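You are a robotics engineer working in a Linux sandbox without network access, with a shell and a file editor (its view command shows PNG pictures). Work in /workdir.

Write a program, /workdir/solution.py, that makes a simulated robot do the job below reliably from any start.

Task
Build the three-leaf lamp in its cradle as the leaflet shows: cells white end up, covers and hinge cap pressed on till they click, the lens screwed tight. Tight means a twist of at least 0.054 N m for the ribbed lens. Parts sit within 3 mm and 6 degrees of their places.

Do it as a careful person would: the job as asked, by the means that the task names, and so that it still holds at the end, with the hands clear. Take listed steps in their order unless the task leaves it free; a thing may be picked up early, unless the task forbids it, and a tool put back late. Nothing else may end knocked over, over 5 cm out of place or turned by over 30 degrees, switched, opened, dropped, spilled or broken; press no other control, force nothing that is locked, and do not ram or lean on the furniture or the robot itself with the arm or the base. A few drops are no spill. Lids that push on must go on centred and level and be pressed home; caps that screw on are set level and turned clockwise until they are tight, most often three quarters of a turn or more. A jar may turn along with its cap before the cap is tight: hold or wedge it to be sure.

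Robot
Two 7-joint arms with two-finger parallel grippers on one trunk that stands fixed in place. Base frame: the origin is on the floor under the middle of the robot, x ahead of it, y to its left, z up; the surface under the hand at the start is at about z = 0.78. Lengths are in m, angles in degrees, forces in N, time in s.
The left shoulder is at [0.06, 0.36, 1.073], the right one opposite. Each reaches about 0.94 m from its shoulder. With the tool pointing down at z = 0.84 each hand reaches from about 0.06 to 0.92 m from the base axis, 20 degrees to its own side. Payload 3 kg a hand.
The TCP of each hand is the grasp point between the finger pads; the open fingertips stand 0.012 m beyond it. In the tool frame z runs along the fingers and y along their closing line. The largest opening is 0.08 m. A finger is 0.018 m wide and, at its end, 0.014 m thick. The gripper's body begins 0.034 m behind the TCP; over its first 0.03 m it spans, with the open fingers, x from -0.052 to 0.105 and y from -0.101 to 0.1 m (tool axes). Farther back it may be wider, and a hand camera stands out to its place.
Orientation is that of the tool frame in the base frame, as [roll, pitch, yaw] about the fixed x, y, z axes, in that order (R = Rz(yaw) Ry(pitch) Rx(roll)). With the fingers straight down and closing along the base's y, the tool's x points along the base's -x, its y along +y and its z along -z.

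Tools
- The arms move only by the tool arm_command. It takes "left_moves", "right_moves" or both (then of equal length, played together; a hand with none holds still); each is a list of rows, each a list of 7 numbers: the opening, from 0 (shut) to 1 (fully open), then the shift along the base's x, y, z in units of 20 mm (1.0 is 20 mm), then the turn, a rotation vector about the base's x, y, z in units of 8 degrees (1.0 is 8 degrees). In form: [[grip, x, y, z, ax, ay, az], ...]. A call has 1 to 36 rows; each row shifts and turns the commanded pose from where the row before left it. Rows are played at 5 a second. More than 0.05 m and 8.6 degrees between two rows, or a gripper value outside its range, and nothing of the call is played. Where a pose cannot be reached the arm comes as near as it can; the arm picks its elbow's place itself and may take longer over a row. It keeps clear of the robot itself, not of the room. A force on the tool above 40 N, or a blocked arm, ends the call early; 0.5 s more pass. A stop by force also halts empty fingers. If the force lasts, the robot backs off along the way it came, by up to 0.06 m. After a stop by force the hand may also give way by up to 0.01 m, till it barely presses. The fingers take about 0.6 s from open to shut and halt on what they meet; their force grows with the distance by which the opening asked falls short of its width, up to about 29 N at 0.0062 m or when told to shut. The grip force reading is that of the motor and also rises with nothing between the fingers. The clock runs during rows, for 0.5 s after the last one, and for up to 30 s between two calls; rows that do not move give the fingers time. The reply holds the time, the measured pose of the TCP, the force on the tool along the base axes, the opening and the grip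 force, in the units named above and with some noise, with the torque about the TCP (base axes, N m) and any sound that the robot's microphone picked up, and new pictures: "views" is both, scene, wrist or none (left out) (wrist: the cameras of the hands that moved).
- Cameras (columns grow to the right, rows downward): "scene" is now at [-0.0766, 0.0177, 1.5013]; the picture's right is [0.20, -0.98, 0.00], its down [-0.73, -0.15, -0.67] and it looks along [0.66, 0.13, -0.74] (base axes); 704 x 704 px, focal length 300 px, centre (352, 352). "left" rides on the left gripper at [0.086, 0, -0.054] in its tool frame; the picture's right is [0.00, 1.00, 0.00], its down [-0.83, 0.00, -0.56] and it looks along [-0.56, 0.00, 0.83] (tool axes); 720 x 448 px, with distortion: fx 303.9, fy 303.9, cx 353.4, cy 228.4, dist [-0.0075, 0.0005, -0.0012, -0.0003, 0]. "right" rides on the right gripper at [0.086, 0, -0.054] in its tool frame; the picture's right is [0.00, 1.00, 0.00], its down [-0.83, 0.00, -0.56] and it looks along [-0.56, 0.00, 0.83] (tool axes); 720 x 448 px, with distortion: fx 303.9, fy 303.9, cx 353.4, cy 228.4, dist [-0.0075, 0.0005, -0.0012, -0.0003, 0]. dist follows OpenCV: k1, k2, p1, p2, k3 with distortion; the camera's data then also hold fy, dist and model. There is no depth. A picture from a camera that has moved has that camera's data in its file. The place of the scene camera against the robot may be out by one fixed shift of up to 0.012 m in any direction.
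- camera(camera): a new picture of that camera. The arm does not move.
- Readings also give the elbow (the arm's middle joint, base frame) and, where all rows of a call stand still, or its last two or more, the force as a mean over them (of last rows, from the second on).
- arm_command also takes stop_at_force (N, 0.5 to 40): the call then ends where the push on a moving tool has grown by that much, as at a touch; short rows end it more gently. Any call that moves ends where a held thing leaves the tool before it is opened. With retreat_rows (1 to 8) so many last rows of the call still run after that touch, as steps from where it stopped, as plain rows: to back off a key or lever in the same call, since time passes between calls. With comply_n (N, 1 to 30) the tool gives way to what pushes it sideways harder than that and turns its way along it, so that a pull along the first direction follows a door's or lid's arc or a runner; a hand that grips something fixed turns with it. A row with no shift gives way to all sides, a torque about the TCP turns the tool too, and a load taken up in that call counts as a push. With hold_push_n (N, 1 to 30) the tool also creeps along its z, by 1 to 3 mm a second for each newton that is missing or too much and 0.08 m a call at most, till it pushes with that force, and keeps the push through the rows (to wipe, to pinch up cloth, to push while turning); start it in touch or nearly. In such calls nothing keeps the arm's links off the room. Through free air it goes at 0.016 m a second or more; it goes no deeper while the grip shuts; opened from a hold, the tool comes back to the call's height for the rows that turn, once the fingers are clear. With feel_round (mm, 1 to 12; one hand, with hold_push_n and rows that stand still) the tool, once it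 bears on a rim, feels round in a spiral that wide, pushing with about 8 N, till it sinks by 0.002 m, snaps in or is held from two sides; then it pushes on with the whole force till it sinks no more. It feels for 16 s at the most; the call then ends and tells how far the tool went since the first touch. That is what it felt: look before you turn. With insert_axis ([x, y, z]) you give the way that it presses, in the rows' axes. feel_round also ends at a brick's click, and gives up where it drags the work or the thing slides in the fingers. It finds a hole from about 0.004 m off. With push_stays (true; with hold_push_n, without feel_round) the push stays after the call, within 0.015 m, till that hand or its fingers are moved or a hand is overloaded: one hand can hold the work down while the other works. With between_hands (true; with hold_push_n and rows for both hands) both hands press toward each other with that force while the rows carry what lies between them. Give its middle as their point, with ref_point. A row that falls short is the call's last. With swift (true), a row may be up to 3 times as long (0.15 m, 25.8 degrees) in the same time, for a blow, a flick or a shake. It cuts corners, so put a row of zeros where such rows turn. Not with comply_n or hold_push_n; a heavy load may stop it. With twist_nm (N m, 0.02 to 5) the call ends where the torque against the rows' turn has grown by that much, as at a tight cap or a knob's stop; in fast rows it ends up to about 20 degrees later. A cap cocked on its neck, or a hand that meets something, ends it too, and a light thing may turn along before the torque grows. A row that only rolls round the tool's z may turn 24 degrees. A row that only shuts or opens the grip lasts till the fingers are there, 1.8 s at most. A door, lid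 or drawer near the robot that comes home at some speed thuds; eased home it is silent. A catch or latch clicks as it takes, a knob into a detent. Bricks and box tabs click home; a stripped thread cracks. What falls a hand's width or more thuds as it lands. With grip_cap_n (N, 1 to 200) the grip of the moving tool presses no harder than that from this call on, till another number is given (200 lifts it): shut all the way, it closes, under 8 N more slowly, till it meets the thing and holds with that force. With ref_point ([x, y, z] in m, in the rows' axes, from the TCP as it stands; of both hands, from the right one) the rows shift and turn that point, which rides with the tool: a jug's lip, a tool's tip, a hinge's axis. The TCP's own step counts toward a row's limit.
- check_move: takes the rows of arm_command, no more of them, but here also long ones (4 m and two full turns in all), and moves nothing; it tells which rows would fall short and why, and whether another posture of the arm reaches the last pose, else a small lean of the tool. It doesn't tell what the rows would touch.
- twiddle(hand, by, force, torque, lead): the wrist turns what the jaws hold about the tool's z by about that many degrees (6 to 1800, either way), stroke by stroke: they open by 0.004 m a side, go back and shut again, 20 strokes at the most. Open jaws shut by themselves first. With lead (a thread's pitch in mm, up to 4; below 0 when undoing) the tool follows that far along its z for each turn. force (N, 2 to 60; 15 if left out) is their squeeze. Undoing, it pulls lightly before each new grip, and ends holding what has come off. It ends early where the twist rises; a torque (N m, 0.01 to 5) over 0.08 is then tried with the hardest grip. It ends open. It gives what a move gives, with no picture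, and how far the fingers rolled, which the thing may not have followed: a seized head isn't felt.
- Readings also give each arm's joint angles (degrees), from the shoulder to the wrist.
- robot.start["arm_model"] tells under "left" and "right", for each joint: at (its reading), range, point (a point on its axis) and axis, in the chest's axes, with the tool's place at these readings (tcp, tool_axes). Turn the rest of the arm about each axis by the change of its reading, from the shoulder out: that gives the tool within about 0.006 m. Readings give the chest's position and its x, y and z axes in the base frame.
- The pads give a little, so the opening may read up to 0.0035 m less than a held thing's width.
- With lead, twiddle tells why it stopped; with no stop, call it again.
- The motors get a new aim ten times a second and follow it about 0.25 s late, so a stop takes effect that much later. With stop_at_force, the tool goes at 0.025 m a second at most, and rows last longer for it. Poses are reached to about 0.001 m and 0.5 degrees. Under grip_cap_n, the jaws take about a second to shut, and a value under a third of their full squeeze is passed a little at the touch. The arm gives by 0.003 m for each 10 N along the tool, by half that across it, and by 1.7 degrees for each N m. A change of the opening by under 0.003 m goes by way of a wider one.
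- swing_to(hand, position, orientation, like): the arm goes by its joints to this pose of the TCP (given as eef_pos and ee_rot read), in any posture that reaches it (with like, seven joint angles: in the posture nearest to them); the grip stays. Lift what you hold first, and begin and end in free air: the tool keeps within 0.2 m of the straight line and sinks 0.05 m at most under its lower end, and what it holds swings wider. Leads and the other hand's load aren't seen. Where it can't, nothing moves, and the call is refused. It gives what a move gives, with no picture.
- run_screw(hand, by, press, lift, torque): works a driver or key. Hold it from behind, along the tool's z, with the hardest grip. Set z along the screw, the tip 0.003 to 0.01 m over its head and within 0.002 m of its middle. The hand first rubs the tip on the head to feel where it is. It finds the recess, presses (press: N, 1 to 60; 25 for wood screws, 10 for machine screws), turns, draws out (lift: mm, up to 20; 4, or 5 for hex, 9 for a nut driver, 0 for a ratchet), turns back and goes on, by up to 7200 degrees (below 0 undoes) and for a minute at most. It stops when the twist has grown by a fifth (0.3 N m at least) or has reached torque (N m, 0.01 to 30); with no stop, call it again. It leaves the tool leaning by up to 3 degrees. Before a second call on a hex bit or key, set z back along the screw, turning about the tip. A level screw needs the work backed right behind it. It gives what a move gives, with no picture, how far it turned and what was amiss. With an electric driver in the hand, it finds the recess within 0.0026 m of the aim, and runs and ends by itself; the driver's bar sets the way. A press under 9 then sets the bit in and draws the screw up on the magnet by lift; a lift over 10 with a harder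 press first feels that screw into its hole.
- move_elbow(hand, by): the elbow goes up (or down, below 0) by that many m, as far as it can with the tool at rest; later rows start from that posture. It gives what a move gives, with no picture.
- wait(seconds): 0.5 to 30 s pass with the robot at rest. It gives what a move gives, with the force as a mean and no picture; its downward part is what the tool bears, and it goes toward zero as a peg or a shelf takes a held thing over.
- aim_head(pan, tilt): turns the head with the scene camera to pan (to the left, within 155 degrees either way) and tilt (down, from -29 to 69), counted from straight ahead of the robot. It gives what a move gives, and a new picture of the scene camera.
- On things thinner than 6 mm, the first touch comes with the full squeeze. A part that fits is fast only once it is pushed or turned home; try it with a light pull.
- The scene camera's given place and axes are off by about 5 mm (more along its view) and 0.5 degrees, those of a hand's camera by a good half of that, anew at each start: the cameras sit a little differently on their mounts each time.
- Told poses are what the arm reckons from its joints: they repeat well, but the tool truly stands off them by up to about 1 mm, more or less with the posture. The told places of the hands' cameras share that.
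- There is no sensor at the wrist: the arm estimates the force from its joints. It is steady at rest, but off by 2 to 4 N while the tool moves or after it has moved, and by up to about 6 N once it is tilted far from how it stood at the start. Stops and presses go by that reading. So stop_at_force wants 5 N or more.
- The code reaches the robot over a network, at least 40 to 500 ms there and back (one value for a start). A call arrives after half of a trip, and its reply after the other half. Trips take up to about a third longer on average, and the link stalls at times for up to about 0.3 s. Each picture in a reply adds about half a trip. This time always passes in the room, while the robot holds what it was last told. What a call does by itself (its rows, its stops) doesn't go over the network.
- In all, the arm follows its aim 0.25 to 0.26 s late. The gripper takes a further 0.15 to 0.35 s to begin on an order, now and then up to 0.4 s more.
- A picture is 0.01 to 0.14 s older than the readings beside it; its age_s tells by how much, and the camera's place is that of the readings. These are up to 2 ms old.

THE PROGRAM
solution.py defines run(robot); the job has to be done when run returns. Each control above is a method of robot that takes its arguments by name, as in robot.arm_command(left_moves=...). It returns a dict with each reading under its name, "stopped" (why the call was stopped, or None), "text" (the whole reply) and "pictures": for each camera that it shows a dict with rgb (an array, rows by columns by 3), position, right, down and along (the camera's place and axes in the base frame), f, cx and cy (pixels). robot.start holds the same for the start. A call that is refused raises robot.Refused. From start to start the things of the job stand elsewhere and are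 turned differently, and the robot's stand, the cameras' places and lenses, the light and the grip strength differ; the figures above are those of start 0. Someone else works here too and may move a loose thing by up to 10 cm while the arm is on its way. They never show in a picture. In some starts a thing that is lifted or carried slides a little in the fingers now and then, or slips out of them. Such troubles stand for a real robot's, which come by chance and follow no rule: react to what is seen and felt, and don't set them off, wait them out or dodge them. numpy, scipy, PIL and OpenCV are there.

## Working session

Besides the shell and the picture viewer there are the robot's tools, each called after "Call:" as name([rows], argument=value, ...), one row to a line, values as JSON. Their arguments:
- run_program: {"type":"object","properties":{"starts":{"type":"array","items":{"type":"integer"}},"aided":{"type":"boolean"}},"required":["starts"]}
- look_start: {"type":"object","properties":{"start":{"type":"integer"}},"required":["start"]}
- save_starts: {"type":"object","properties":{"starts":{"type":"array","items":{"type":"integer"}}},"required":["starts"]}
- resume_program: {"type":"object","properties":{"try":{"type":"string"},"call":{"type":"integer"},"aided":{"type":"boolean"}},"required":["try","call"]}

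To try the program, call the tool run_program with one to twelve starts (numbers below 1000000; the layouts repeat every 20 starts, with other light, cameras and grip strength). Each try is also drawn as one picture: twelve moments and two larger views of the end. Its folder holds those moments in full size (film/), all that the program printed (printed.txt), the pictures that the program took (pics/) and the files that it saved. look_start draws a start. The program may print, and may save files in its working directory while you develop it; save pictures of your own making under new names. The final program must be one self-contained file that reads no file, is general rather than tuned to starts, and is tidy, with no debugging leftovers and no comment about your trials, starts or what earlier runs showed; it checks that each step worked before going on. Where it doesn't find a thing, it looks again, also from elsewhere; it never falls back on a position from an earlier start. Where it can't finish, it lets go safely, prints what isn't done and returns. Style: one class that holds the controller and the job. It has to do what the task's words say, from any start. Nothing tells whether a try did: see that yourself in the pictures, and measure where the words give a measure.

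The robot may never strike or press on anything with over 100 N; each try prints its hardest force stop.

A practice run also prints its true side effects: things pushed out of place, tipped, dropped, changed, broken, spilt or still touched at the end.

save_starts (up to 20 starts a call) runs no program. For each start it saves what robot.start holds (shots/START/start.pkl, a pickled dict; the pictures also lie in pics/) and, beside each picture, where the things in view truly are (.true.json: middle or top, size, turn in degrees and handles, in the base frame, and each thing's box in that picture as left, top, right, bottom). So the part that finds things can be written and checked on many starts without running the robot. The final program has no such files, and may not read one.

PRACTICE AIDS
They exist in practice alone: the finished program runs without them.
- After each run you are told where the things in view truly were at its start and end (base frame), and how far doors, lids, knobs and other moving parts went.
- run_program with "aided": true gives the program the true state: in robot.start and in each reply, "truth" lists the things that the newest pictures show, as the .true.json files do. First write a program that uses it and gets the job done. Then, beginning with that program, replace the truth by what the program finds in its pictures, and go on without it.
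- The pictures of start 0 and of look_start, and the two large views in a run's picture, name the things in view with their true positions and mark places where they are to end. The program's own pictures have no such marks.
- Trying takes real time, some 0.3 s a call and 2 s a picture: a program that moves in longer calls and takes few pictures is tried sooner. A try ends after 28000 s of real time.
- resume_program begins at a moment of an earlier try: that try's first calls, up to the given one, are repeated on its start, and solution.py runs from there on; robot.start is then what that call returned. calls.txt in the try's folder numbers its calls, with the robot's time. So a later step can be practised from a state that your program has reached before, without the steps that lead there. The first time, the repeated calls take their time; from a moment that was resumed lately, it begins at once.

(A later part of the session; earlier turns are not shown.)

```bash
cd /workdir && sed -n 420,830p src/f_job.py
```

```text
    def shove(self, part):
        """Slides a part that no hand can grip where it lies into the open."""
        for way in islice(shoves(part, self.hands_for(centre(part)), self.cradle.pose, self.world(part)), 20):
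            self.park(OTHER[way.hand])
            if self.reaches(way.hand, [shift(z=60) @ way.pose, way.pose, shift(*way.step) @ way.pose]):
                break
        else:
            raise Setback(f"no hand can get at the {part.kind}")
        hand, self.opening[way.hand] = way.hand, 0.0
        self.travel(hand, shift(z=25) @ way.pose)
        self.move(hand, shift(z=-25 * way.on_top) @ way.pose, force=6)
        if way.on_top:
            self.move(hand, shift(*way.step) @ self.aim[hand], force=15, hold_push_n=4, insert_axis=[0, 0, -1])
        else:
            self.move(hand, shift(*way.step) @ self.aim[hand], force=7)
        gone = (self.tool(hand) - way.pose)[:3, 3] * (1, 1, 0)
        part.pose = shift(*gone) @ part.pose
        self.move(hand, shift(*(40 * UP - 4 * unit(gone))) @ self.aim[hand])

    def grasp(self, hand, part, grip, views, beyond=0):
        """From just in front of the part: makes sure that it is still there, and shuts the fingers on it."""
        view, others = self.look(hand), self.world(part)
        freedom = np.array((1.5, 1.5, 0.2, 0.15, 0.15, 2) if part.flat else (1.5, 1.5, 1.5, 2, 2, 2))
        check = fit(fit([part], [view] + views, others, freedom).items, [view], others, freedom / 4)
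        if check.support < 0.35:
            raise Setback(f"the {part.kind} is not where it was")
        part.pose = check.items[0].pose
        goal = part.pose @ grip.take
        self.move(hand, goal @ shift(z=-30))
        self.move(hand, goal @ shift(z=beyond), force=6 if beyond else 8)
        if norm(self.tool(hand)[:3, 3] - goal[:3, 3]) > 3.5:
            raise Setback(f"the fingers met something on their way to the {part.kind}")
        self.grip(hand, 0)
        if self.width(hand) > grip.width + 1:
            self.grip(hand, 0)
        if not -4 < self.width(hand) - grip.width < 2:
            raise Setback(f"the fingers did not shut on the {part.kind} as they should")
        self.loose = [item for item in self.loose if item is not part]
        self.held[hand] = thing(part.kind, part.form, inv(grip.pose))
        self.held[hand].width = grip.width

    def pick_up(self, part, pick, views):
        """Goes to the part, grips it as planned and lifts it."""
        by_its_tab = part.kind == "strip" and pick.grip.width < 15
        self.opening[pick.hand] = pick.opening
        try:
            self.travel(pick.hand, pick.pose @ shift(z=-45))
            self.grasp(pick.hand, part, pick.grip, views, 2 * by_its_tab)
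        except Setback:
            self.failed_grips.append(pick.pose)
            raise
        self.move(pick.hand, shift(z=40) @ self.aim[pick.hand])

    def hold(self, hand):
        """The grip that the hand now has on its part."""
        return Record(pose=inv(self.held[hand].pose), width=self.held[hand].width)

    def let_go(self, hand):
        """Opens the fingers a little and draws back; gives the part as it was left."""
        item = self.in_hand(hand, self.tool(hand))[0]
        self.grip(hand, self.held.pop(hand).width + 7)
        self.move(hand, self.aim[hand] @ shift(z=-30))
        return item

    def choose(self, hand, places):
        """The best of the places to which the hand can bring its part."""
        for way in islice(placements(places, self.world(), hand, self.hold(hand)), 12):
            if self.reaches(hand, [shift(z=60) @ way.pose, way.pose]):
                return way.place
        raise Setback(f"the {hand} hand finds no way to put the {self.held[hand].kind} down")

    def set_down(self, hand):
        """Puts the held part by on a free spot, the right way up if it can."""
        item, board = self.held[hand], self.cradle.pose
        loose = loose_places(item, self.hold(hand), free_spots(item.kind, board, self.world()))
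        place = self.choose(hand, upright_places(item.kind, board, self.world()) + loose)
        self.travel(hand, shift(z=45) @ place.pose @ inv(item.pose))
        with suppress(Setback):
            self.measure_held(hand, self.look(hand))
        self.move(hand, shift(z=30) @ place.pose @ inv(item.pose))
        self.move(hand, shift(z=-3) @ place.pose @ inv(item.pose), force=6)
        self.loose.append(self.let_go(hand))

    def hand_over(self, giver, seat):
        """Passes the held part to the other hand, in a grip with which that one can seat it."""
        kind, taker, things = self.held[giver].kind, OTHER[giver], self.world()
        self.measure_held(giver, self.look(giver))
        for way in islice(handovers(kind, self.seating(kind, seat, things), things, giver, self.hold(giver)), 12):
            if self.reaches(giver, [way.pose]):
                self.travel(giver, way.pose)
                if self.reaches(taker, [way.taking @ shift(z=-110), way.taking]):
                    break
        else:
            raise Setback(f"the hands find no way to pass the {kind} on")
        part = thing(kind, FORMS[kind], self.measure_held(giver, self.look(giver)))
        self.opening[taker] = min(way.grip.width + 14, 80)
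        self.travel(taker, part.pose @ way.grip.pose @ shift(z=-110))
        self.move(taker, part.pose @ way.grip.pose @ shift(z=-45))
        self.grasp(taker, part, way.grip, [])
        self.let_go(giver)
        self.move(giver, self.aim[giver] @ shift(z=-80))
        self.park(giver)
        return taker

    def fetch(self, kind, seat):
        """Gets a part into a hand that can seat it, and gives that hand."""
        for _ in range(4):
            part, views = self.locate(kind, seat)
            plan = self.plan(part, seat)
            if not plan:
                self.shove(part)
                continue
            hand = plan.pick.hand
            self.pick_up(part, plan.pick, views)
            if plan.route != "aside":
                return hand if plan.route == "direct" else self.hand_over(hand, seat)
            self.set_down(hand)
        raise Setback(f"no good grip on the {kind} is to be had")

    def insert(self, hand, key):
        """Brings the held part over its seat by sight and lowers it in by feel."""
        kind, rules = key[0], FITTING[key[0]]

        def goal(height, nudge=(0, 0)):
            return self.seat(*key) @ shift(*nudge, height) @ place.turn @ inv(self.held[hand].pose)

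        def offset():
            pose = self.measure_held(hand, self.register(hand))
            return inv(self.seat(*key)) @ pose @ inv(place.turn)

        def room():
            return hand_room(goal(place.drop), self.held[hand].width + 7, self.world())

        for _ in range(3):
            place = self.choose(hand, seat_places(kind, self.seat(*key)))
            entry = max(rules.entry, place.drop)
            self.travel(hand, goal(entry + 28))
            offset()
            if room() > 0:
                break
        self.placing = Record(hand=hand, turn=place.turn, left_at=self.seat(*key) @ place.turn)
        for nudge in ((0, 0), (0, 0), (0, 0.6), (0, -0.6), (0.6, 0), (-0.6, 0)):
            if room() < -5:
                raise Setback(f"the {kind} has slid too far in the fingers")
            if kind == "leaf":
                self.watch_hinge(hand, goal(entry + 12))
            self.ease(hand, goal(entry + 12, nudge), goal(entry + 6, nudge))
            offset()
            for height in (3, 2.5, 3, 2.5):
                self.ease(hand, goal(entry + height, nudge))
                if norm((carry(offset(), rules.tip) - rules.tip)[:2] - nudge) < rules.aim:
                    break
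            self.move(hand, goal(place.drop or -rules.beyond, nudge), force=rules.force)
            proud = misfit(thing(kind, FORMS[kind], offset()), np.eye(4))[1]
            if proud < place.drop + rules.slack or self.has_snapped(kind):
                return
            self.move(hand, shift(z=entry + 12 - min(proud, entry)) @ self.aim[hand])
            offset()
        raise Setback(f"the {kind} does not go into its place")

    def hub_leans(self, limit):
        """Whether the hub leans in its socket by more than that; till all cells are in, it does so by their weight."""
        return ("cell", 2) in self.built and norm(rotvec(self.play["hub", 0])[:2]) > limit

    def look_at_hub(self, hand, tool):
        """Follows the hub's play from close above, with the hand turned like that tool pose."""
        top = carry(self.built["hub", 0].pose, (0, 0, 75))
        x, y, z = top - tool[:3, :3] @ (45, 0, 65)
        self.travel(hand, placed(tool, (x, y, max(z, top[2] + 60))))
        self.register(hand)

    def watch_hinge(self, hand, tool):
        """Makes sure of the hub before a leaf goes in from that tool pose; a leaf that misses its fork tips it."""
        if self.held[hand].pose[0, 0] < 0:
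            self.look_at_hub(hand, tool)
            self.travel(hand, tool)
        if self.hub_leans(3):
            raise Setback("the hub leans in its socket")

    def settle_hub(self):
        """Takes hold of a hub that leans, by its cap if that is on, and sets it straight."""
        hub = self.built["hub", 0]
        hand, top = self.nearest_hand(centre(hub)), self.built.get(("cap", 0), hub)
        self.opening[hand] = 80.0
        self.look_at_hub(hand, turn("z", easy_yaw(hand, hub.pose)) @ DOWN)
        plan = next(picks(top, {hand: 0}, self.world(top, hub), [("none", lambda *_: Record(cost=0))], []), None)
        if plan and self.hub_leans(1.8):
            pose, self.opening[hand] = plan.pick.pose, plan.pick.opening
            self.travel(hand, pose @ shift(z=-45))
            self.ease(hand, pose)
            self.grip(hand, 0)
            self.move(hand, self.seat("hub", 0) @ inv(hub.pose) @ pose, force=15)
            self.grip(hand, plan.pick.opening)
            self.move(hand, self.aim[hand] @ shift(z=-45))
            self.look_at_hub(hand, self.aim[hand])

    def snap_fits(self):
        """The covers and the cap that are on, the latest first."""
        return [key for key in reversed(self.built) if key[0] in SNAPS]

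    def has_snapped(self, kind):
        """Whether the part that is being placed has been heard to snap home already."""
        return kind in SNAPS and self.snaps > len(self.snap_fits())

    def press(self, hand, item, force):
        """Presses down with the shut fingers on the middle of the item, or on whatever stands on it there."""
        middle = carry(item.pose, item.form.high * UP)
        over = [carry(other.pose, other.form.skin) for other in (item, *self.built.values())]
        top = max(points[norm(points[:, :2] - middle[:2], axis=1) < 16, 2].max(initial=0) for points in over)
        pose = shift(*middle[:2], top + 12) @ turn("z", yaw_of(self.aim[hand])) @ DOWN
        self.opening[hand] = 0.0
        self.travel(hand, shift(z=25) @ pose)
        self.move(hand, shift(z=-6 - force / 2) @ pose, force=force)
        self.move(hand, shift(z=25) @ pose)

    def press_home(self):
        """Presses the latest cover or the cap firmly, and the others too till each has been heard to snap home."""
        keys = self.snap_fits()
        for count, key in enumerate(keys[:1] + keys * 2):
            hand = self.nearest_hand(centre(self.built[key]))
            if count:
                self.check_again(hand, key)
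            self.press(hand, self.built[key], 30 if count else 25)
            if self.snaps >= len(keys):
                break
        else:
            print("all snap fits sit flush and have been pressed again, but one snap went unheard")
        self.snaps = self.pressed = len(keys)

    def inspect(self, hand, key, offset, left_at, yaws):
        """Looks at the seat from above with the hand at these yaws, and gives the part as it shows there.

        The part should sit at that offset from the seat; left_at is where it was let go.
        """
        kind, views = key[0], []
        self.opening[hand] = 80.0
        for yaw in yaws:
            seat = self.seat(*key) @ offset
            self.travel(hand, placed(turn("z", yaw) @ DOWN, carry(seat, (0, 0, FORMS[kind].high[2] + 60))))
            views.append(self.register(hand, [thing(kind, FORMS[kind], seat)]))
        seat = self.seat(*key) @ offset
        rivals = ((seat, (0.7, 0.7, 0.4, 0.7, 0.7, 1.2)), (left_at, (2, 2, 3, 4, 4, 3)),
                  (shift(z=5) @ seat, (2, 2, 4, 8, 8, 4)))
        result = best_fit([fit([thing(kind, FORMS[kind], pose)], views, self.world(), spread)
                           for pose, spread in rivals])
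        item = result.items[0]
        item.merit = result.support
        if kind == "cell" and not band_shows(item, views):
            item.pose = about_middle(item, flips(kind))[0]
        return item

    def confirm(self, key):
        """Checks that the part just placed sits in its seat, and presses it down if it stands proud."""
        kind, placing = key[0], self.placing
        easy = easy_yaw(placing.hand, self.seat(*key))
        for attempt in range(4):
            yaws = (easy + 50, easy - 50) if attempt else (yaw_of(self.aim[placing.hand]),)
            item = self.inspect(placing.hand, key, placing.turn, placing.left_at, yaws)
            aside, proud = misfit(item, self.seat(*key) @ placing.turn)
            in_line = item.merit > SEEN[kind] and aside < 3 and item.pose[2, 2] > 0
            if (in_line and proud < 2) or self.has_snapped(kind):
                self.placing = None
                self.built[key] = item
                self.play[key] = inv(self.seat(*key)) @ item.pose @ inv(placing.turn) if kind in PLAY else np.eye(4)
                self.arrange()
                return
            if in_line and kind in ("hub", "cell", *SNAPS):
                self.press(placing.hand, item, 10)
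            elif attempt:
                break
        self.placing, self.last_seen[kind] = None, centre(item)
        if item.merit > SEEN[kind]:
            self.loose.append(item)
        raise Setback(f"the {kind} does not sit right")

    def check_again(self, hand, key):
        """Checks that a part put on earlier is still in its seat."""
        if key[0] == "cover":
            self.placing = Record(hand=hand, turn=np.eye(4), left_at=self.built.pop(key).pose)
            self.confirm(key)

    def install(self, key):
        """Fetches a part, seats it and checks it."""
        if not self.held and not self.placing and self.hub_leans(1.8):
            self.settle_hub()
        if self.held or not self.placing:
            hand = next(iter(self.held), None) or self.fetch(key[0], self.seat(*key))
            self.insert(hand, key)
            self.placing.left_at = self.let_go(hand).pose
        self.confirm(key)

    def twiddle(self, hand, angle, torque):
        """Turns the lens by up to that angle, or till the twist has risen to the torque. Gives how far that was."""
        lead = LENS_PITCH if angle > 0 else -LENS_PITCH
        self.reply = self.call("twiddle", hand=hand, by=angle, force=6, torque=torque, lead=lead)
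        self.aim[hand] = self.tool(hand)
        return self.reply["fingers rolled"]

    def tighten(self, hand):
        """Turns the lens till it takes the full twist and goes no further. Gives how far, or None if it never did."""
        turned = []
        while len(turned) < 10 and sum(turned) < 1500:
            turned.append(self.twiddle(hand, 900, LENS_TORQUE))
            if "twist" in str(self.reply["stopped"]) and turned[-1] < 6:
                return sum(turned)
        return None

    def straddle_lens(self, hand):
        """Brings the open fingers down round the lens."""
        cap = self.built["cap", 0]
        tool = turn("z", easy_yaw(hand, cap.pose)) @ DOWN
        self.opening[hand] = 66.0
        self.travel(hand, placed(tool, carry(cap.pose, (0, 0, 85))))
        self.register(hand)
        self.ease(hand, placed(tool, carry(cap.pose, (0, 0, 40))))

    def lens_is_down(self, hand):
        """Whether the lens shows at the bottom of its thread."""
        key, home = ("lens", 0), shift(z=-LENS_TRAVEL)
        lens = self.built.pop(key)
        try:
            seen = self.inspect(hand, key, home, lens.pose, easy_yaw(hand, lens.pose) + np.array([50, -50]))
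        finally:
            self.built[key] = lens
        return seen.merit > SEEN["lens"] and misfit(seen, self.seat(*key) @ home)[1] < 1.8

    def screw_lens(self):
        """Screws the lens tight. One that binds early or never takes is undone, to be set on anew."""
        key = "lens", 0
        hand = self.nearest_hand(self.seat(*key)[:3, 3])
        self.straddle_lens(hand)
        turned = self.tighten(hand)
        self.move(hand, shift(z=40) @ self.aim[hand])
        if turned is None or not (turned / 360 * LENS_PITCH > 0.85 * LENS_TRAVEL or self.lens_is_down(hand)):
            self.straddle_lens(hand)
            self.twiddle(hand, -900, 0.3)
            self.loose.append(self.built.pop(key))
            raise Setback("the lens does not screw down as it should")
        self.tight = True

    def recover(self):
        """After a setback: lifts the hands clear, unwinds the arms, and puts by what they still hold."""
        for hand in [hand for hand in SIDE if hand not in self.held]:
            if self.aim[hand][2, 3] < 960 or self.held:
                self.grip(hand, self.width(hand) + 7)
                with suppress(Setback):
                    self.move(hand, self.aim[hand] @ shift(z=-45))
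            if self.held or self.wound_up(hand):
                self.park(hand)
        for hand in list(self.held):
            self.placing = None
            try:
                self.move(hand, shift(z=25) @ self.aim[hand])
                self.set_down(hand)
            except Setback:
                self.park(hand)
                raise

    def stand_clear(self, hand):
        """Lowers what the hand may still hold till it bears on something, lets go of it, and parks the hand."""
        if hand in self.held:
            self.move(hand, placed(self.aim[hand], (*self.aim[hand][:2, 3], self.cradle.pose[2, 3])), force=6)
            self.let_go(hand)
        self.park(hand)

    def still_to_do(self):
        """The steps that are left, in their order, each as its name and what does it."""
        steps = [("finding the cradle", self.find_station)] * (not self.surveyed)
        if min(self.snaps, self.pressed) < len(self.snap_fits()) and not self.placing and not self.held:
            steps.append((f"pressing home all {len(self.snap_fits())} snap fits", self.press_home))
        steps += [(f"{kind} {index + 1} of {COUNT[kind]}", partial(self.install, (kind, index)))
                  for kind, index in PARTS if (kind, index) not in self.built]
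        return steps + [("screwing the lens tight", self.screw_lens)] * (not self.tight)

    def attempt(self, step):
        """Does a step; after a setback, gets ready to go on. Tells whether the step was done."""
        try:
            step()
            return True
        except self.mishaps as mishap:
            print("setback:", mishap)
        for _ in range(3):
            with suppress(*self.mishaps):
                self.recover()
                break
        return False

    def build(self):
        """Does the steps in their order, each in eight tries at the most, and leaves the hands clear."""
        tries = Counter()
        while steps := self.still_to_do():
            name, step = steps[0]
            tries[name] += 1
            if tries[name] > 8:
                break
            self.attempt(step)
        for hand in SIDE:
            for _ in range(3):
                if self.attempt(partial(self.stand_clear, hand)):
                    break
        print("not done: " + ", ".join(name for name, _ in steps) if steps else "the lamp is built")


def run(robot):
    LampBuilder(robot).build()
```

```bash
cd /workdir && cat src/e_plan.py
```

```text
# ---------------------------------------------------------------- planning

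SIDE = {"left": 1, "right": -1}
OTHER = {"left": "right", "right": "left"}
ROUND = range(0, 360, 15)
NO_WAY = Record(cost=np.inf)


def fitting(turns, entry, beyond, slack, force, drops=(0,), lean=55, tip=(0, 0, 0), aim=0.8):
    """How a part goes into its seat.

    turns: those about its axis that leave it the same. entry: how deep it goes in.
    beyond: how much deeper the hand aims. slack: how far short it may stop. force: the most that it may take.
    drops: the heights from which it may be let go. lean: the most that the tool may lean.
    tip and aim: its point that goes in first, and how truly that must be aimed.
    """
    return Record(turns=turns, entry=entry, beyond=beyond, slack=slack, force=force, drops=drops, lean=lean,
                  tip=tip, aim=aim)


FITTING = {
    "hub": fitting((0, 120, 240), entry=26, beyond=1, slack=4, force=8, drops=(0, 6, 12, 16)),
    "cell": fitting(ROUND, entry=36, beyond=0, slack=5, force=7, drops=(10, 14, 18, 22), lean=33),
    "leaf": fitting((0,), entry=7, beyond=2, slack=2.5, force=6, tip=(51, 0, 5), aim=0.45),
    "strip": fitting((0, 180), entry=10, beyond=3, slack=5, force=6, drops=(0, 9.6, *range(12, 27, 2))),
    "cover": fitting((0, 180), entry=4, beyond=4, slack=2.5, force=8),
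    "cap": fitting(ROUND, entry=14, beyond=4, slack=3.5, force=8, drops=(0, 2.5, 5)),
    "lens": fitting(ROUND, entry=4, beyond=3, slack=2, force=6)}
SNAPS = ("cover", "cap")
# How well a part's outline must show to be taken as in its seat; an empty seat has some of the same edges.
SEEN = {"hub": 0.3, "cell": 0.36, "leaf": 0.4, "strip": 0.6, "cover": 0.65, "cap": 0.42, "lens": 0.46}
LENS_PITCH, LENS_TRAVEL, LENS_TORQUE = 2.0, 4.0, 0.08

# The hub and the leaves have some play in the cradle: how much, about which point, and what rides on them.
PLAY = {"hub": Record(spread=(0.3, 0.3, 0.15, 1.2, 1.2, 1.5), pivot=(0, 0, 13), riders=("cap", "lens")),
        "leaf": Record(spread=(0.7, 0.6, 0.2, 0.4, 0.3, 0.8), pivot=(0, 0, 0), riders=("strip", "cover"))}


def spaced(low, high, step):
    return range(low, high + 1, step)


def grips(width, yaws, pitches, points, axes=np.eye(4), twists=((0, 0, 0),), wall=0):
    """Tool poses in a part's frame that shut on that width. points are x, z, how far the TCP stays back, and a cost.

    With a twist (turns about x and z, and a step aside) the tool comes askew, and the shutting fingers bring the
    part in line. With wall, the grip is on a hollow part's wall, so far from its axis.
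    Grips of one family differ only in their twist or, on a round part, in their yaw.
    """
    found = []
    for pitch, flip, (x, z, back, cost) in product(pitches, (0, 180), points):
        family, tool = object(), turn("y", pitch) @ turn("z", flip) @ DOWN @ shift(z=-back)
        for about_x, about_z, aside in twists:
            twist = turn("x", about_x) @ turn("z", about_z) @ shift(y=aside)
            skew, roll = np.arcsin(abs((inv(tool) @ twist @ tool)[1, [0, 2]]))
            span = (width + 18 * np.sin(skew)) / np.cos(skew) + 2 * abs(aside)
            for yaw in yaws:
                at = axes @ turn("z", yaw) @ shift(x, wall, z)
                found.append(Record(
                    pose=at @ tool, take=at @ twist @ tool, width=width, span=span, wall=wall,
                    family=(family, 0 if yaws is ROUND else yaw), plain=not (about_x or about_z or aside),
                    cost=cost + min(abs(pitch), 90) / 40 + 5 * skew + 14 * roll + abs(aside) / 8))
    return found


def plate_grips(z, blind_cost):
    """Across a leaf or a cover: from above or below, also askew, and by its two faces.

    blind_cost is added where the camera is not on the side of the hinge.
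    """
    def places(reach, step, *backs):
        return [(x, z, back, abs(x) / 25 + cost) for x in spaced(-reach, reach, step) for back, cost in backs]

    found = grips(40, [0], [*spaced(-50, 50, 10), -90, 90, *spaced(140, 220, 20)],
                  places(35, 7, (8, 0), (11, 0.8), (13.5, 1.8)))
    found += grips(40, [0], (-20, 0, 20, 180), places(21, 14, (9, 1), (11.5, 1.8)),
                   twists=list(product((-12, -6, 0, 6, 12), (-40, -28, -15, 0, 15, 28, 40), [0])))
    found += grips(13, [0], (0, 180), [(x, y, 4, 2) for x in (-20, 20) for y in (-13, 13)],
                   axes=shift(z=6.5) @ turn("x", 90))
    for grip in found:
        grip.cost += blind_cost * (grip.pose[0, 0] < 0)
    return found


def strip_points(reach, step, *backs):
    return [(x, 0.8, back, abs(x) / 25 + cost) for x in spaced(-reach, reach, step) for back, cost in backs]


def corner_grips(pitch):
    """Across a cell that leans on something, with just the corners of the pads."""
    sine, cosine = np.sin(np.radians(pitch)), np.cos(np.radians(pitch))
    points = [(0, z, 12 + (9 * cosine - 3.8) / sine, 3) for z in (17, 22, 27, 32)]
    return grips(14, (-9, 0, 9), [pitch], points, twists=[(0, 0, aside) for aside in (-14, -7, 0, 7, 14)])


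GRIPS = {
    "hub": grips(56, (0, 120, 240), spaced(-40, 40, 10), [(4.5, 56, 0, 0), (4.5, 58, 5, 0.4), (4.5, 68, 0, 0.8)])
    + grips(56, (0, 120, 240), [0], [(6.5, 68, 0, 2)])
    + grips(56, spaced(0, 345, 15), (50, 62, 75, 90, 105), [(0, 49, 2, 1), (0, 49, 7, 1.6)],
            twists=[(about_x, 0, 0) for about_x in (-24, -12, 0, 12, 24)])
    + grips(15, (0, 120, 240), spaced(30, 105, 15), [(37, 65, 6, 2.5), (37, 65, 9, 3)])
    + grips(25.8, spaced(0, 330, 30), spaced(60, 180, 15), [(0, 16, 2, 1), (0, 17, 8, 2)]),
    "cell": grips(14, ROUND, spaced(0, 180, 10), [(0, 41, 3, 0), (0, 41, 6, 0.5), (0, 39, 9, 1), (0, 30, 9, 1.3),
                                                  (0, 20, 8, 1.5), (0, 10, 5, 1.2), (0, 10, 8, 1.5)])
    + grips(14, ROUND, [180], [(0, 5, 9, 2)]) + [grip for pitch in spaced(44, 70, 2) for grip in corner_grips(pitch)],
    "leaf": plate_grips(6.5, 1.5),
    "cover": plate_grips(9, 0),
    "strip": grips(30, [0], (-20, 0, 20), strip_points(24, 12, (4, 0), (7, 2)))
    + grips(8, [90], [0], [(0, 3.8, 10, 5.5)]) + grips(12, [0], [0], [(0, 3.8, 10, 6)])
    + grips(30, [0], spaced(160, 200, 10), strip_points(24, 12, (7, 1), (9, 1.5), (10.5, 3)))
    + grips(74, [90], spaced(150, 210, 10), strip_points(12, 6, (7, 1.5), (9, 2), (10.5, 3.5))),
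    "cap": grips(53.8, ROUND, (0, 10), [(0, 10, 10, 0), (0, 10, 14, 1.5)])
    + grips(53.8, ROUND, (75, 90), [(0, 13.5, 9, 2)]) + grips(53.8, ROUND, (25, 40, 52, 62), [(0, 17, 4.5, 2)])
    + grips(18.2, ROUND, (165, 180, 195), [(0, 1, 4, 2), (0, 1, 7, 3)], wall=31.9),
    "lens": grips(51, ROUND, [*spaced(0, 60, 10), 75, 90, 110, 135, 160, 180], [(0, 9, 7.5, 0), (0, 9, 12, 0.8)])}


def misfit(item, seat):
    """How far any point of the part lies aside of where it belongs, and how far any stands proud."""
    offset = inv(seat) @ item.pose
    if FITTING[item.kind].turns is ROUND:
        offset = offset @ turn("z", -heading(offset[:3, 0]))
    moves = carry(offset, item.form.corners) - item.form.corners
    return norm(moves[:, :2], axis=1).max(), moves[:, 2].max()


def yaw_of(pose):
    """How far a tool pose is turned about itself, taking it as a lean from pointing down and such a turn."""
    return np.degrees(np.arctan2(-pose[1, 0] - pose[0, 1], pose[1, 1] - pose[0, 0]))


def easy_yaw(hand, pose):
    """The yaw at which the last joint is in the middle of its range."""
    return heading(pose[:2, 3] - (60, 360 * SIDE[hand])) - 45 * SIDE[hand]


def strain(hand, pose):
    """A cost for a tool pose: infinite where the arm won't reach it."""
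    wrist = pose[:3, 3] - 207 * pose[:3, 2] - (60, 360 * SIDE[hand], 1073)
    along = wrist @ pose[:3, 2]
    stretch = np.hypot(along, np.sqrt(wrist @ wrist - along ** 2) - 88)
    twist = abs(wrap(yaw_of(pose) - easy_yaw(hand, pose)))
    lean = np.degrees(np.arccos(min(max(-pose[2, 2], -1), 1)))
    if not 200 < stretch < 714 or twist > 152 or lean > 100:
        return np.inf
    return lean / 40 + (twist / 150) ** 2 * 0.6 + max(stretch - 670, 0) / 40


def between(hand, start, yaw, goal, count=None):
    """Poses from start (whose yaw, not wrapped, is given) to goal, a row apart, and the last one's yaw."""
    lean, goal_lean = (rotvec(facing(-pose[:3, 2])) for pose in (start, goal))
    middle = yaw if abs(wrap(yaw_of(goal) - yaw)) < 10 else easy_yaw(hand, goal)
    goal_yaw = middle + wrap(yaw_of(goal) - middle)
    way = goal[:3, 3] - start[:3, 3]
    count = count or int(max(norm(way) / 40, (norm(goal_lean - lean) + abs(goal_yaw - yaw)) / 8.2)) + 1
    return [shift(*(start[:3, 3] + share * way)) @ spin(lean + share * (goal_lean - lean))
            @ turn("z", yaw + share * (goal_yaw - yaw)) @ DOWN for share in np.arange(1, count + 1) / count], goal_yaw


def hand_things(pose, opening):
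    return [thing("fingers", finger_form(round(opening)), pose), thing("body", FORMS["body"], pose)]


def hand_room(pose, opening, things, enough=6.0):
    """How far the hand stays from the things; its body is given a wider berth than its fingers."""
    things = [item for item in things if item.form.radius + 300 > norm(centre(item) - pose[:3, 3])]
    room = clearance(carry(pose, finger_form(round(opening)).skin), things, enough)
    return room if room < 0 else min(room, clearance(carry(pose, FORMS["body"].skin), things, enough + 3) - 3)


def least_room(poses, things):
    """The least room that the hand has at these poses and openings, as a cost."""
    least = np.inf
    for pose, opening in poses:
        least = min(least, hand_room(pose, opening, things))
        if least <= 1:
            return np.inf
    return 1.5 / least - 0.25


def clears_part(kind, grip):
    """Whether the open hand can come to that grip without touching the part itself."""
    return grip.wall or hand_room(grip.take, grip.span + 6, [thing(kind, FORMS[kind], np.eye(4))]) > -0.3


def approach(pose, grip, things):
    """The cost of the room that the hand has as it comes to the grip at that pose, and its best opening."""
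    options = [(np.inf, 0)]
    for gap, cost in ((7, 0), (3.5, 0.6)):
        opening = min(grip.span + 2 * gap, 80)
        if cost < min(options)[0]:
            way = [(pose, opening), (pose, grip.span), (pose @ shift(z=-18), opening), (pose @ shift(z=-40), opening)]
            options.append((cost + least_room(way, things), opening))
    return min(options)


def cheapest(options, extra):
    """The options, cheapest first, once each has been given its extra cost; works out no more of those than it must."""
    done = []
    for option in sorted((option for option in options if option.cost < np.inf), key=lambda option: option.cost):
        while done and done[0].cost <= option.cost:
            yield done.pop(0)
        option.cost += extra(option)
        if option.cost < np.inf:
            done = sorted(done + [option], key=lambda other: other.cost)
    yield from done


def by_family(function):
    """Remembers what a function of a hand and a grip gave for each family of grips."""
    memory = {}

    def remembered(hand, grip):
        if (hand, grip.family) not in memory:
            memory[hand, grip.family] = function(hand, grip)
        return memory[hand, grip.family]

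    return remembered


def placements(places, things, hand, grip):
    """The ways to bring a part, so held, to one of the places and let go of it there, the best first."""
    def room(option):
        return least_room([(option.pose @ shift(z=-back), grip.width + 7) for back in (0, 25)], things)

    options = [Record(place=place, pose=place.pose @ grip.pose, cost=place.cost) for place in places]
    for option in options:
        upright = option.pose[2, 2] < -np.cos(np.radians(option.place.lean))
        option.cost += strain(hand, option.pose) if upright else np.inf
    return cheapest(options, room)


def best_placement(places, things, hand, grip):
    return next(placements(places, things, hand, grip), NO_WAY)


def seat_places(kind, seat):
    """Where a part can be let go so that it ends in its seat."""
    rules = FITTING[kind]
    return [Record(pose=shift(z=drop) @ seat @ turn("z", angle), turn=turn("z", angle), drop=drop, lean=rules.lean,
                   cost=2 * drop / rules.entry) for angle in rules.turns for drop in rules.drops]


def on_bench(board, point, margin=0):
    x, y, _ = carry(inv(board), point)
    return margin - 132 < x < 320 - margin and margin - 570 < y < 700 - margin


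def elbow_room(point, things):
    """How far the things stay from a part at this point, and the first of them (the cradle) from a hand over it."""
    beside = clearance((point + 10 * UP)[None], standing(things), 99)
    return min(beside + 50, clearance((point + 50 * UP)[None], things[:1], 150))


def free_spots(kind, board, things):
    """Points on the board or the bench with room for a part, each with a cost: the best few on either side."""
    found = []
    for side in (1, -1):
        spots = [carry(board, (x, y * side, -8 * (y > 400)))
                 for y in (*spaced(130, 330, 40), 450, 500) for x in spaced(-45, 90, 45)]
        spots = [(spot, elbow_room(spot, things)) for spot in spots]
        spots = [(spot, (150 - room) / 50 + norm(spot - board[:3, 3]) / 500) for spot, room in spots
                 if clearance((spot + 5 * UP)[None], standing(things), 99) > FORMS[kind].radius + 8]
        found += sorted(spots, key=lambda entry: entry[1])[:4]
    return found


def upright_places(kind, board, things):
    """Where a part can be put by, the right way up."""
    spots = [(carry(board, (*HUB_RING, 1)), 0)] if kind == "hub" else free_spots(kind, board, things)
    return [Record(pose=shift(*spot) @ turn("z", yaw), lean=73, cost=cost)
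            for spot, cost in spots for yaw in range(0, 360, 30)]


def loose_places(item, grip, spots):
    """Where a part can be put by as it hangs in that grip from a hand that points down."""
    hanging = DOWN @ inv(grip.pose)
    lowest = min(carry(hanging, item.form.corners)[:, 2].min(), -14)
    return [Record(pose=shift(*(spot - lowest * UP)) @ turn("z", yaw) @ hanging, lean=5, cost=6 + cost)
            for spot, cost in spots for yaw in (-90, 0, 90)]


def slides(part, board, things):
    """The directions and distances in which the part can slide, each with a cost for where it ends."""
    skin = carry(part.pose, part.form.skin) + 1.5 * UP
    least = min(clearance(skin, things, 1), 0) - 0.5
    simple = [grip for grip in GRIPS[part.kind]
              if grip.plain and grip.cost < 6 and part.pose[2, :3] @ grip.take[:3, 2] < -0.9]
    for angle, length in product(range(0, 360, 30), (30, 60, 90, 130)):
        step = carry(turn("z", angle), (length, 0, 0))
        end = centre(part) + step
        way = (skin + share * step for share in np.linspace(0.1, 1, 6))
        if on_bench(board, end, 18) and all(clearance(points, things, 1) > least for points in way):
            gripped = any(approach(shift(*step) @ part.pose @ grip.take, grip, things)[0] < 1 for grip in simple[::3])
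            yield angle, step, length / 100 - elbow_room(end, things) / 30 + 4 * (not gripped)


def shoves(part, hands, board, things):
    """The ways to slide the part into the open with the shut fingertips, behind it or on top of it, the best first."""
    def extra(way):
        if least_room([(shift(z=up) @ way.pose, 0) for up in (0, 25)], things + [part] * (not way.on_top)) == np.inf:
            return np.inf
        return least_room([(shift(*(share * way.step)) @ way.pose, 0) for share in (0.3, 0.6, 1)], things)

    ways = []
    for angle, step, cost in slides(part, board, things):
        frame = shift(*centre(part)) @ turn("z", angle)
        x, y, z = carry(inv(frame) @ part.pose, part.form.skin).T
        points = [((0, 0, z[np.hypot(x, y) < 22].max()), True)]
        levels = [level for level in z.min() + np.array([3.5, 10, 20]) if level < z[abs(y) < 18].max() - 1.5]
        points += [((x[(abs(y) < 18) & (z > level)].min() - gap, 0, level), False)
                   for level in levels for gap in (6, 18)]
        for (point, on_top), yaw, lean in product(points, range(0, 360, 30), (0, -25, 25, -50, 50)):
            pose = frame @ shift(*point) @ turn("z", yaw) @ turn("y", lean) @ DOWN @ shift(9 * np.sign(lean), 0, -12)
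            for hand, more in hands.items():
                effort = (strain(hand, pose) + strain(hand, shift(*step) @ pose)) / 2
                ways.append(Record(hand=hand, pose=pose, step=step + 6 * unit(step), on_top=on_top,
                                   cost=cost + more + 5 * on_top + effort))
    return cheapest(ways, extra)


def handovers(kind, onward, things, giver, first):
    """The ways for the other hand to take over a part that the giver holds by the first grip, the best first."""
    taker, giving = OTHER[giver], hand_things(first.pose, first.width + 7)

    def extra(option):
        second = option.grip
        cost = onward(taker, second).cost
        rooms = (hand_room(second.pose @ shift(z=-back), second.width + 14, giving) for back in (0, 30))
        if cost == np.inf or min(rooms) < 4:
            return np.inf
        tools = {giver: first.pose, taker: second.pose}
        level = turn("x", -90) @ inv(facing(tools["right"][:3, 2] - tools["left"][:3, 2]))
        meetings = [Record(pose=shift(400, 0, z) @ turn("z", yaw) @ turn("y", roll) @ level, cost=(z - 970) / 200)
                    for z in (970, 1050) for yaw in (-20, 0, 20) for roll in range(0, 360, 30)]
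        for meeting in meetings:
            meeting.cost += sum(strain(hand, meeting.pose @ tool) for hand, tool in tools.items()) / 2
        ranked = cheapest(meetings, lambda one: least_room([(one.pose @ tool, 80) for tool in tools.values()], things))
        meeting = next(ranked, NO_WAY)
        if meeting is not NO_WAY:
            option.pose, option.taking = meeting.pose @ first.pose, meeting.pose @ second.pose
        return cost + meeting.cost if clears_part(kind, second) else np.inf

    seconds = [Record(grip=grip, cost=grip.cost) for grip in GRIPS[kind]
               if grip.plain and grip.pose[2, 2] < -0.6 and grip.pose[:3, 2] @ first.pose[:3, 2] < 0.4]
    return cheapest(sorted(seconds, key=lambda option: option.cost)[:60], extra)


def alike(pose, other):
    """Whether two poses are within 12 mm and 18 degrees of each other."""
    return norm(pose[:3, 3] - other[:3, 3]) < 12 and (pose[:3, :3] * other[:3, :3]).sum() > 2.9


def picks(part, hands, things, routes, failed):
    """The ways to pick the part up: for each route in turn the best few.

    A route is a name and a function of the hand and the grip that gives the best way on from there.
    failed: tool poses at which a grip has not worked; those like them come later.
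    """
    def extra(onward, plan):
        pick = plan.pick
        if pick.room is None:
            pick.room, pick.opening = approach(pick.pose, pick.grip, things)
        if pick.room == np.inf or not clears_part(part.kind, pick.grip):
            return np.inf
        plan.onward = onward(pick.hand, pick.grip)
        return pick.room + plan.onward.cost

    if FITTING[part.kind].turns is ROUND:
        part.pose = part.pose @ turn("z", heading(part.pose[2, :2]))
    from_above = [grip for grip in GRIPS[part.kind] if part.pose[2, :3] @ grip.take[:3, 2] < -0.4]
    options = [Record(hand=hand, grip=grip, pose=part.pose @ grip.take, cost=grip.cost + cost, room=None)
               for hand, cost in hands.items() for grip in from_above]
    for pick in options:
        pick.cost += strain(pick.hand, pick.pose) + 1.5 * sum(alike(pick.pose, pose) for pose in failed)
    for route, onward in routes:
        plans = [Record(pick=pick, route=route, cost=pick.cost) for pick in options]
        yield from islice(cheapest(plans, partial(extra, onward)), 15)
```

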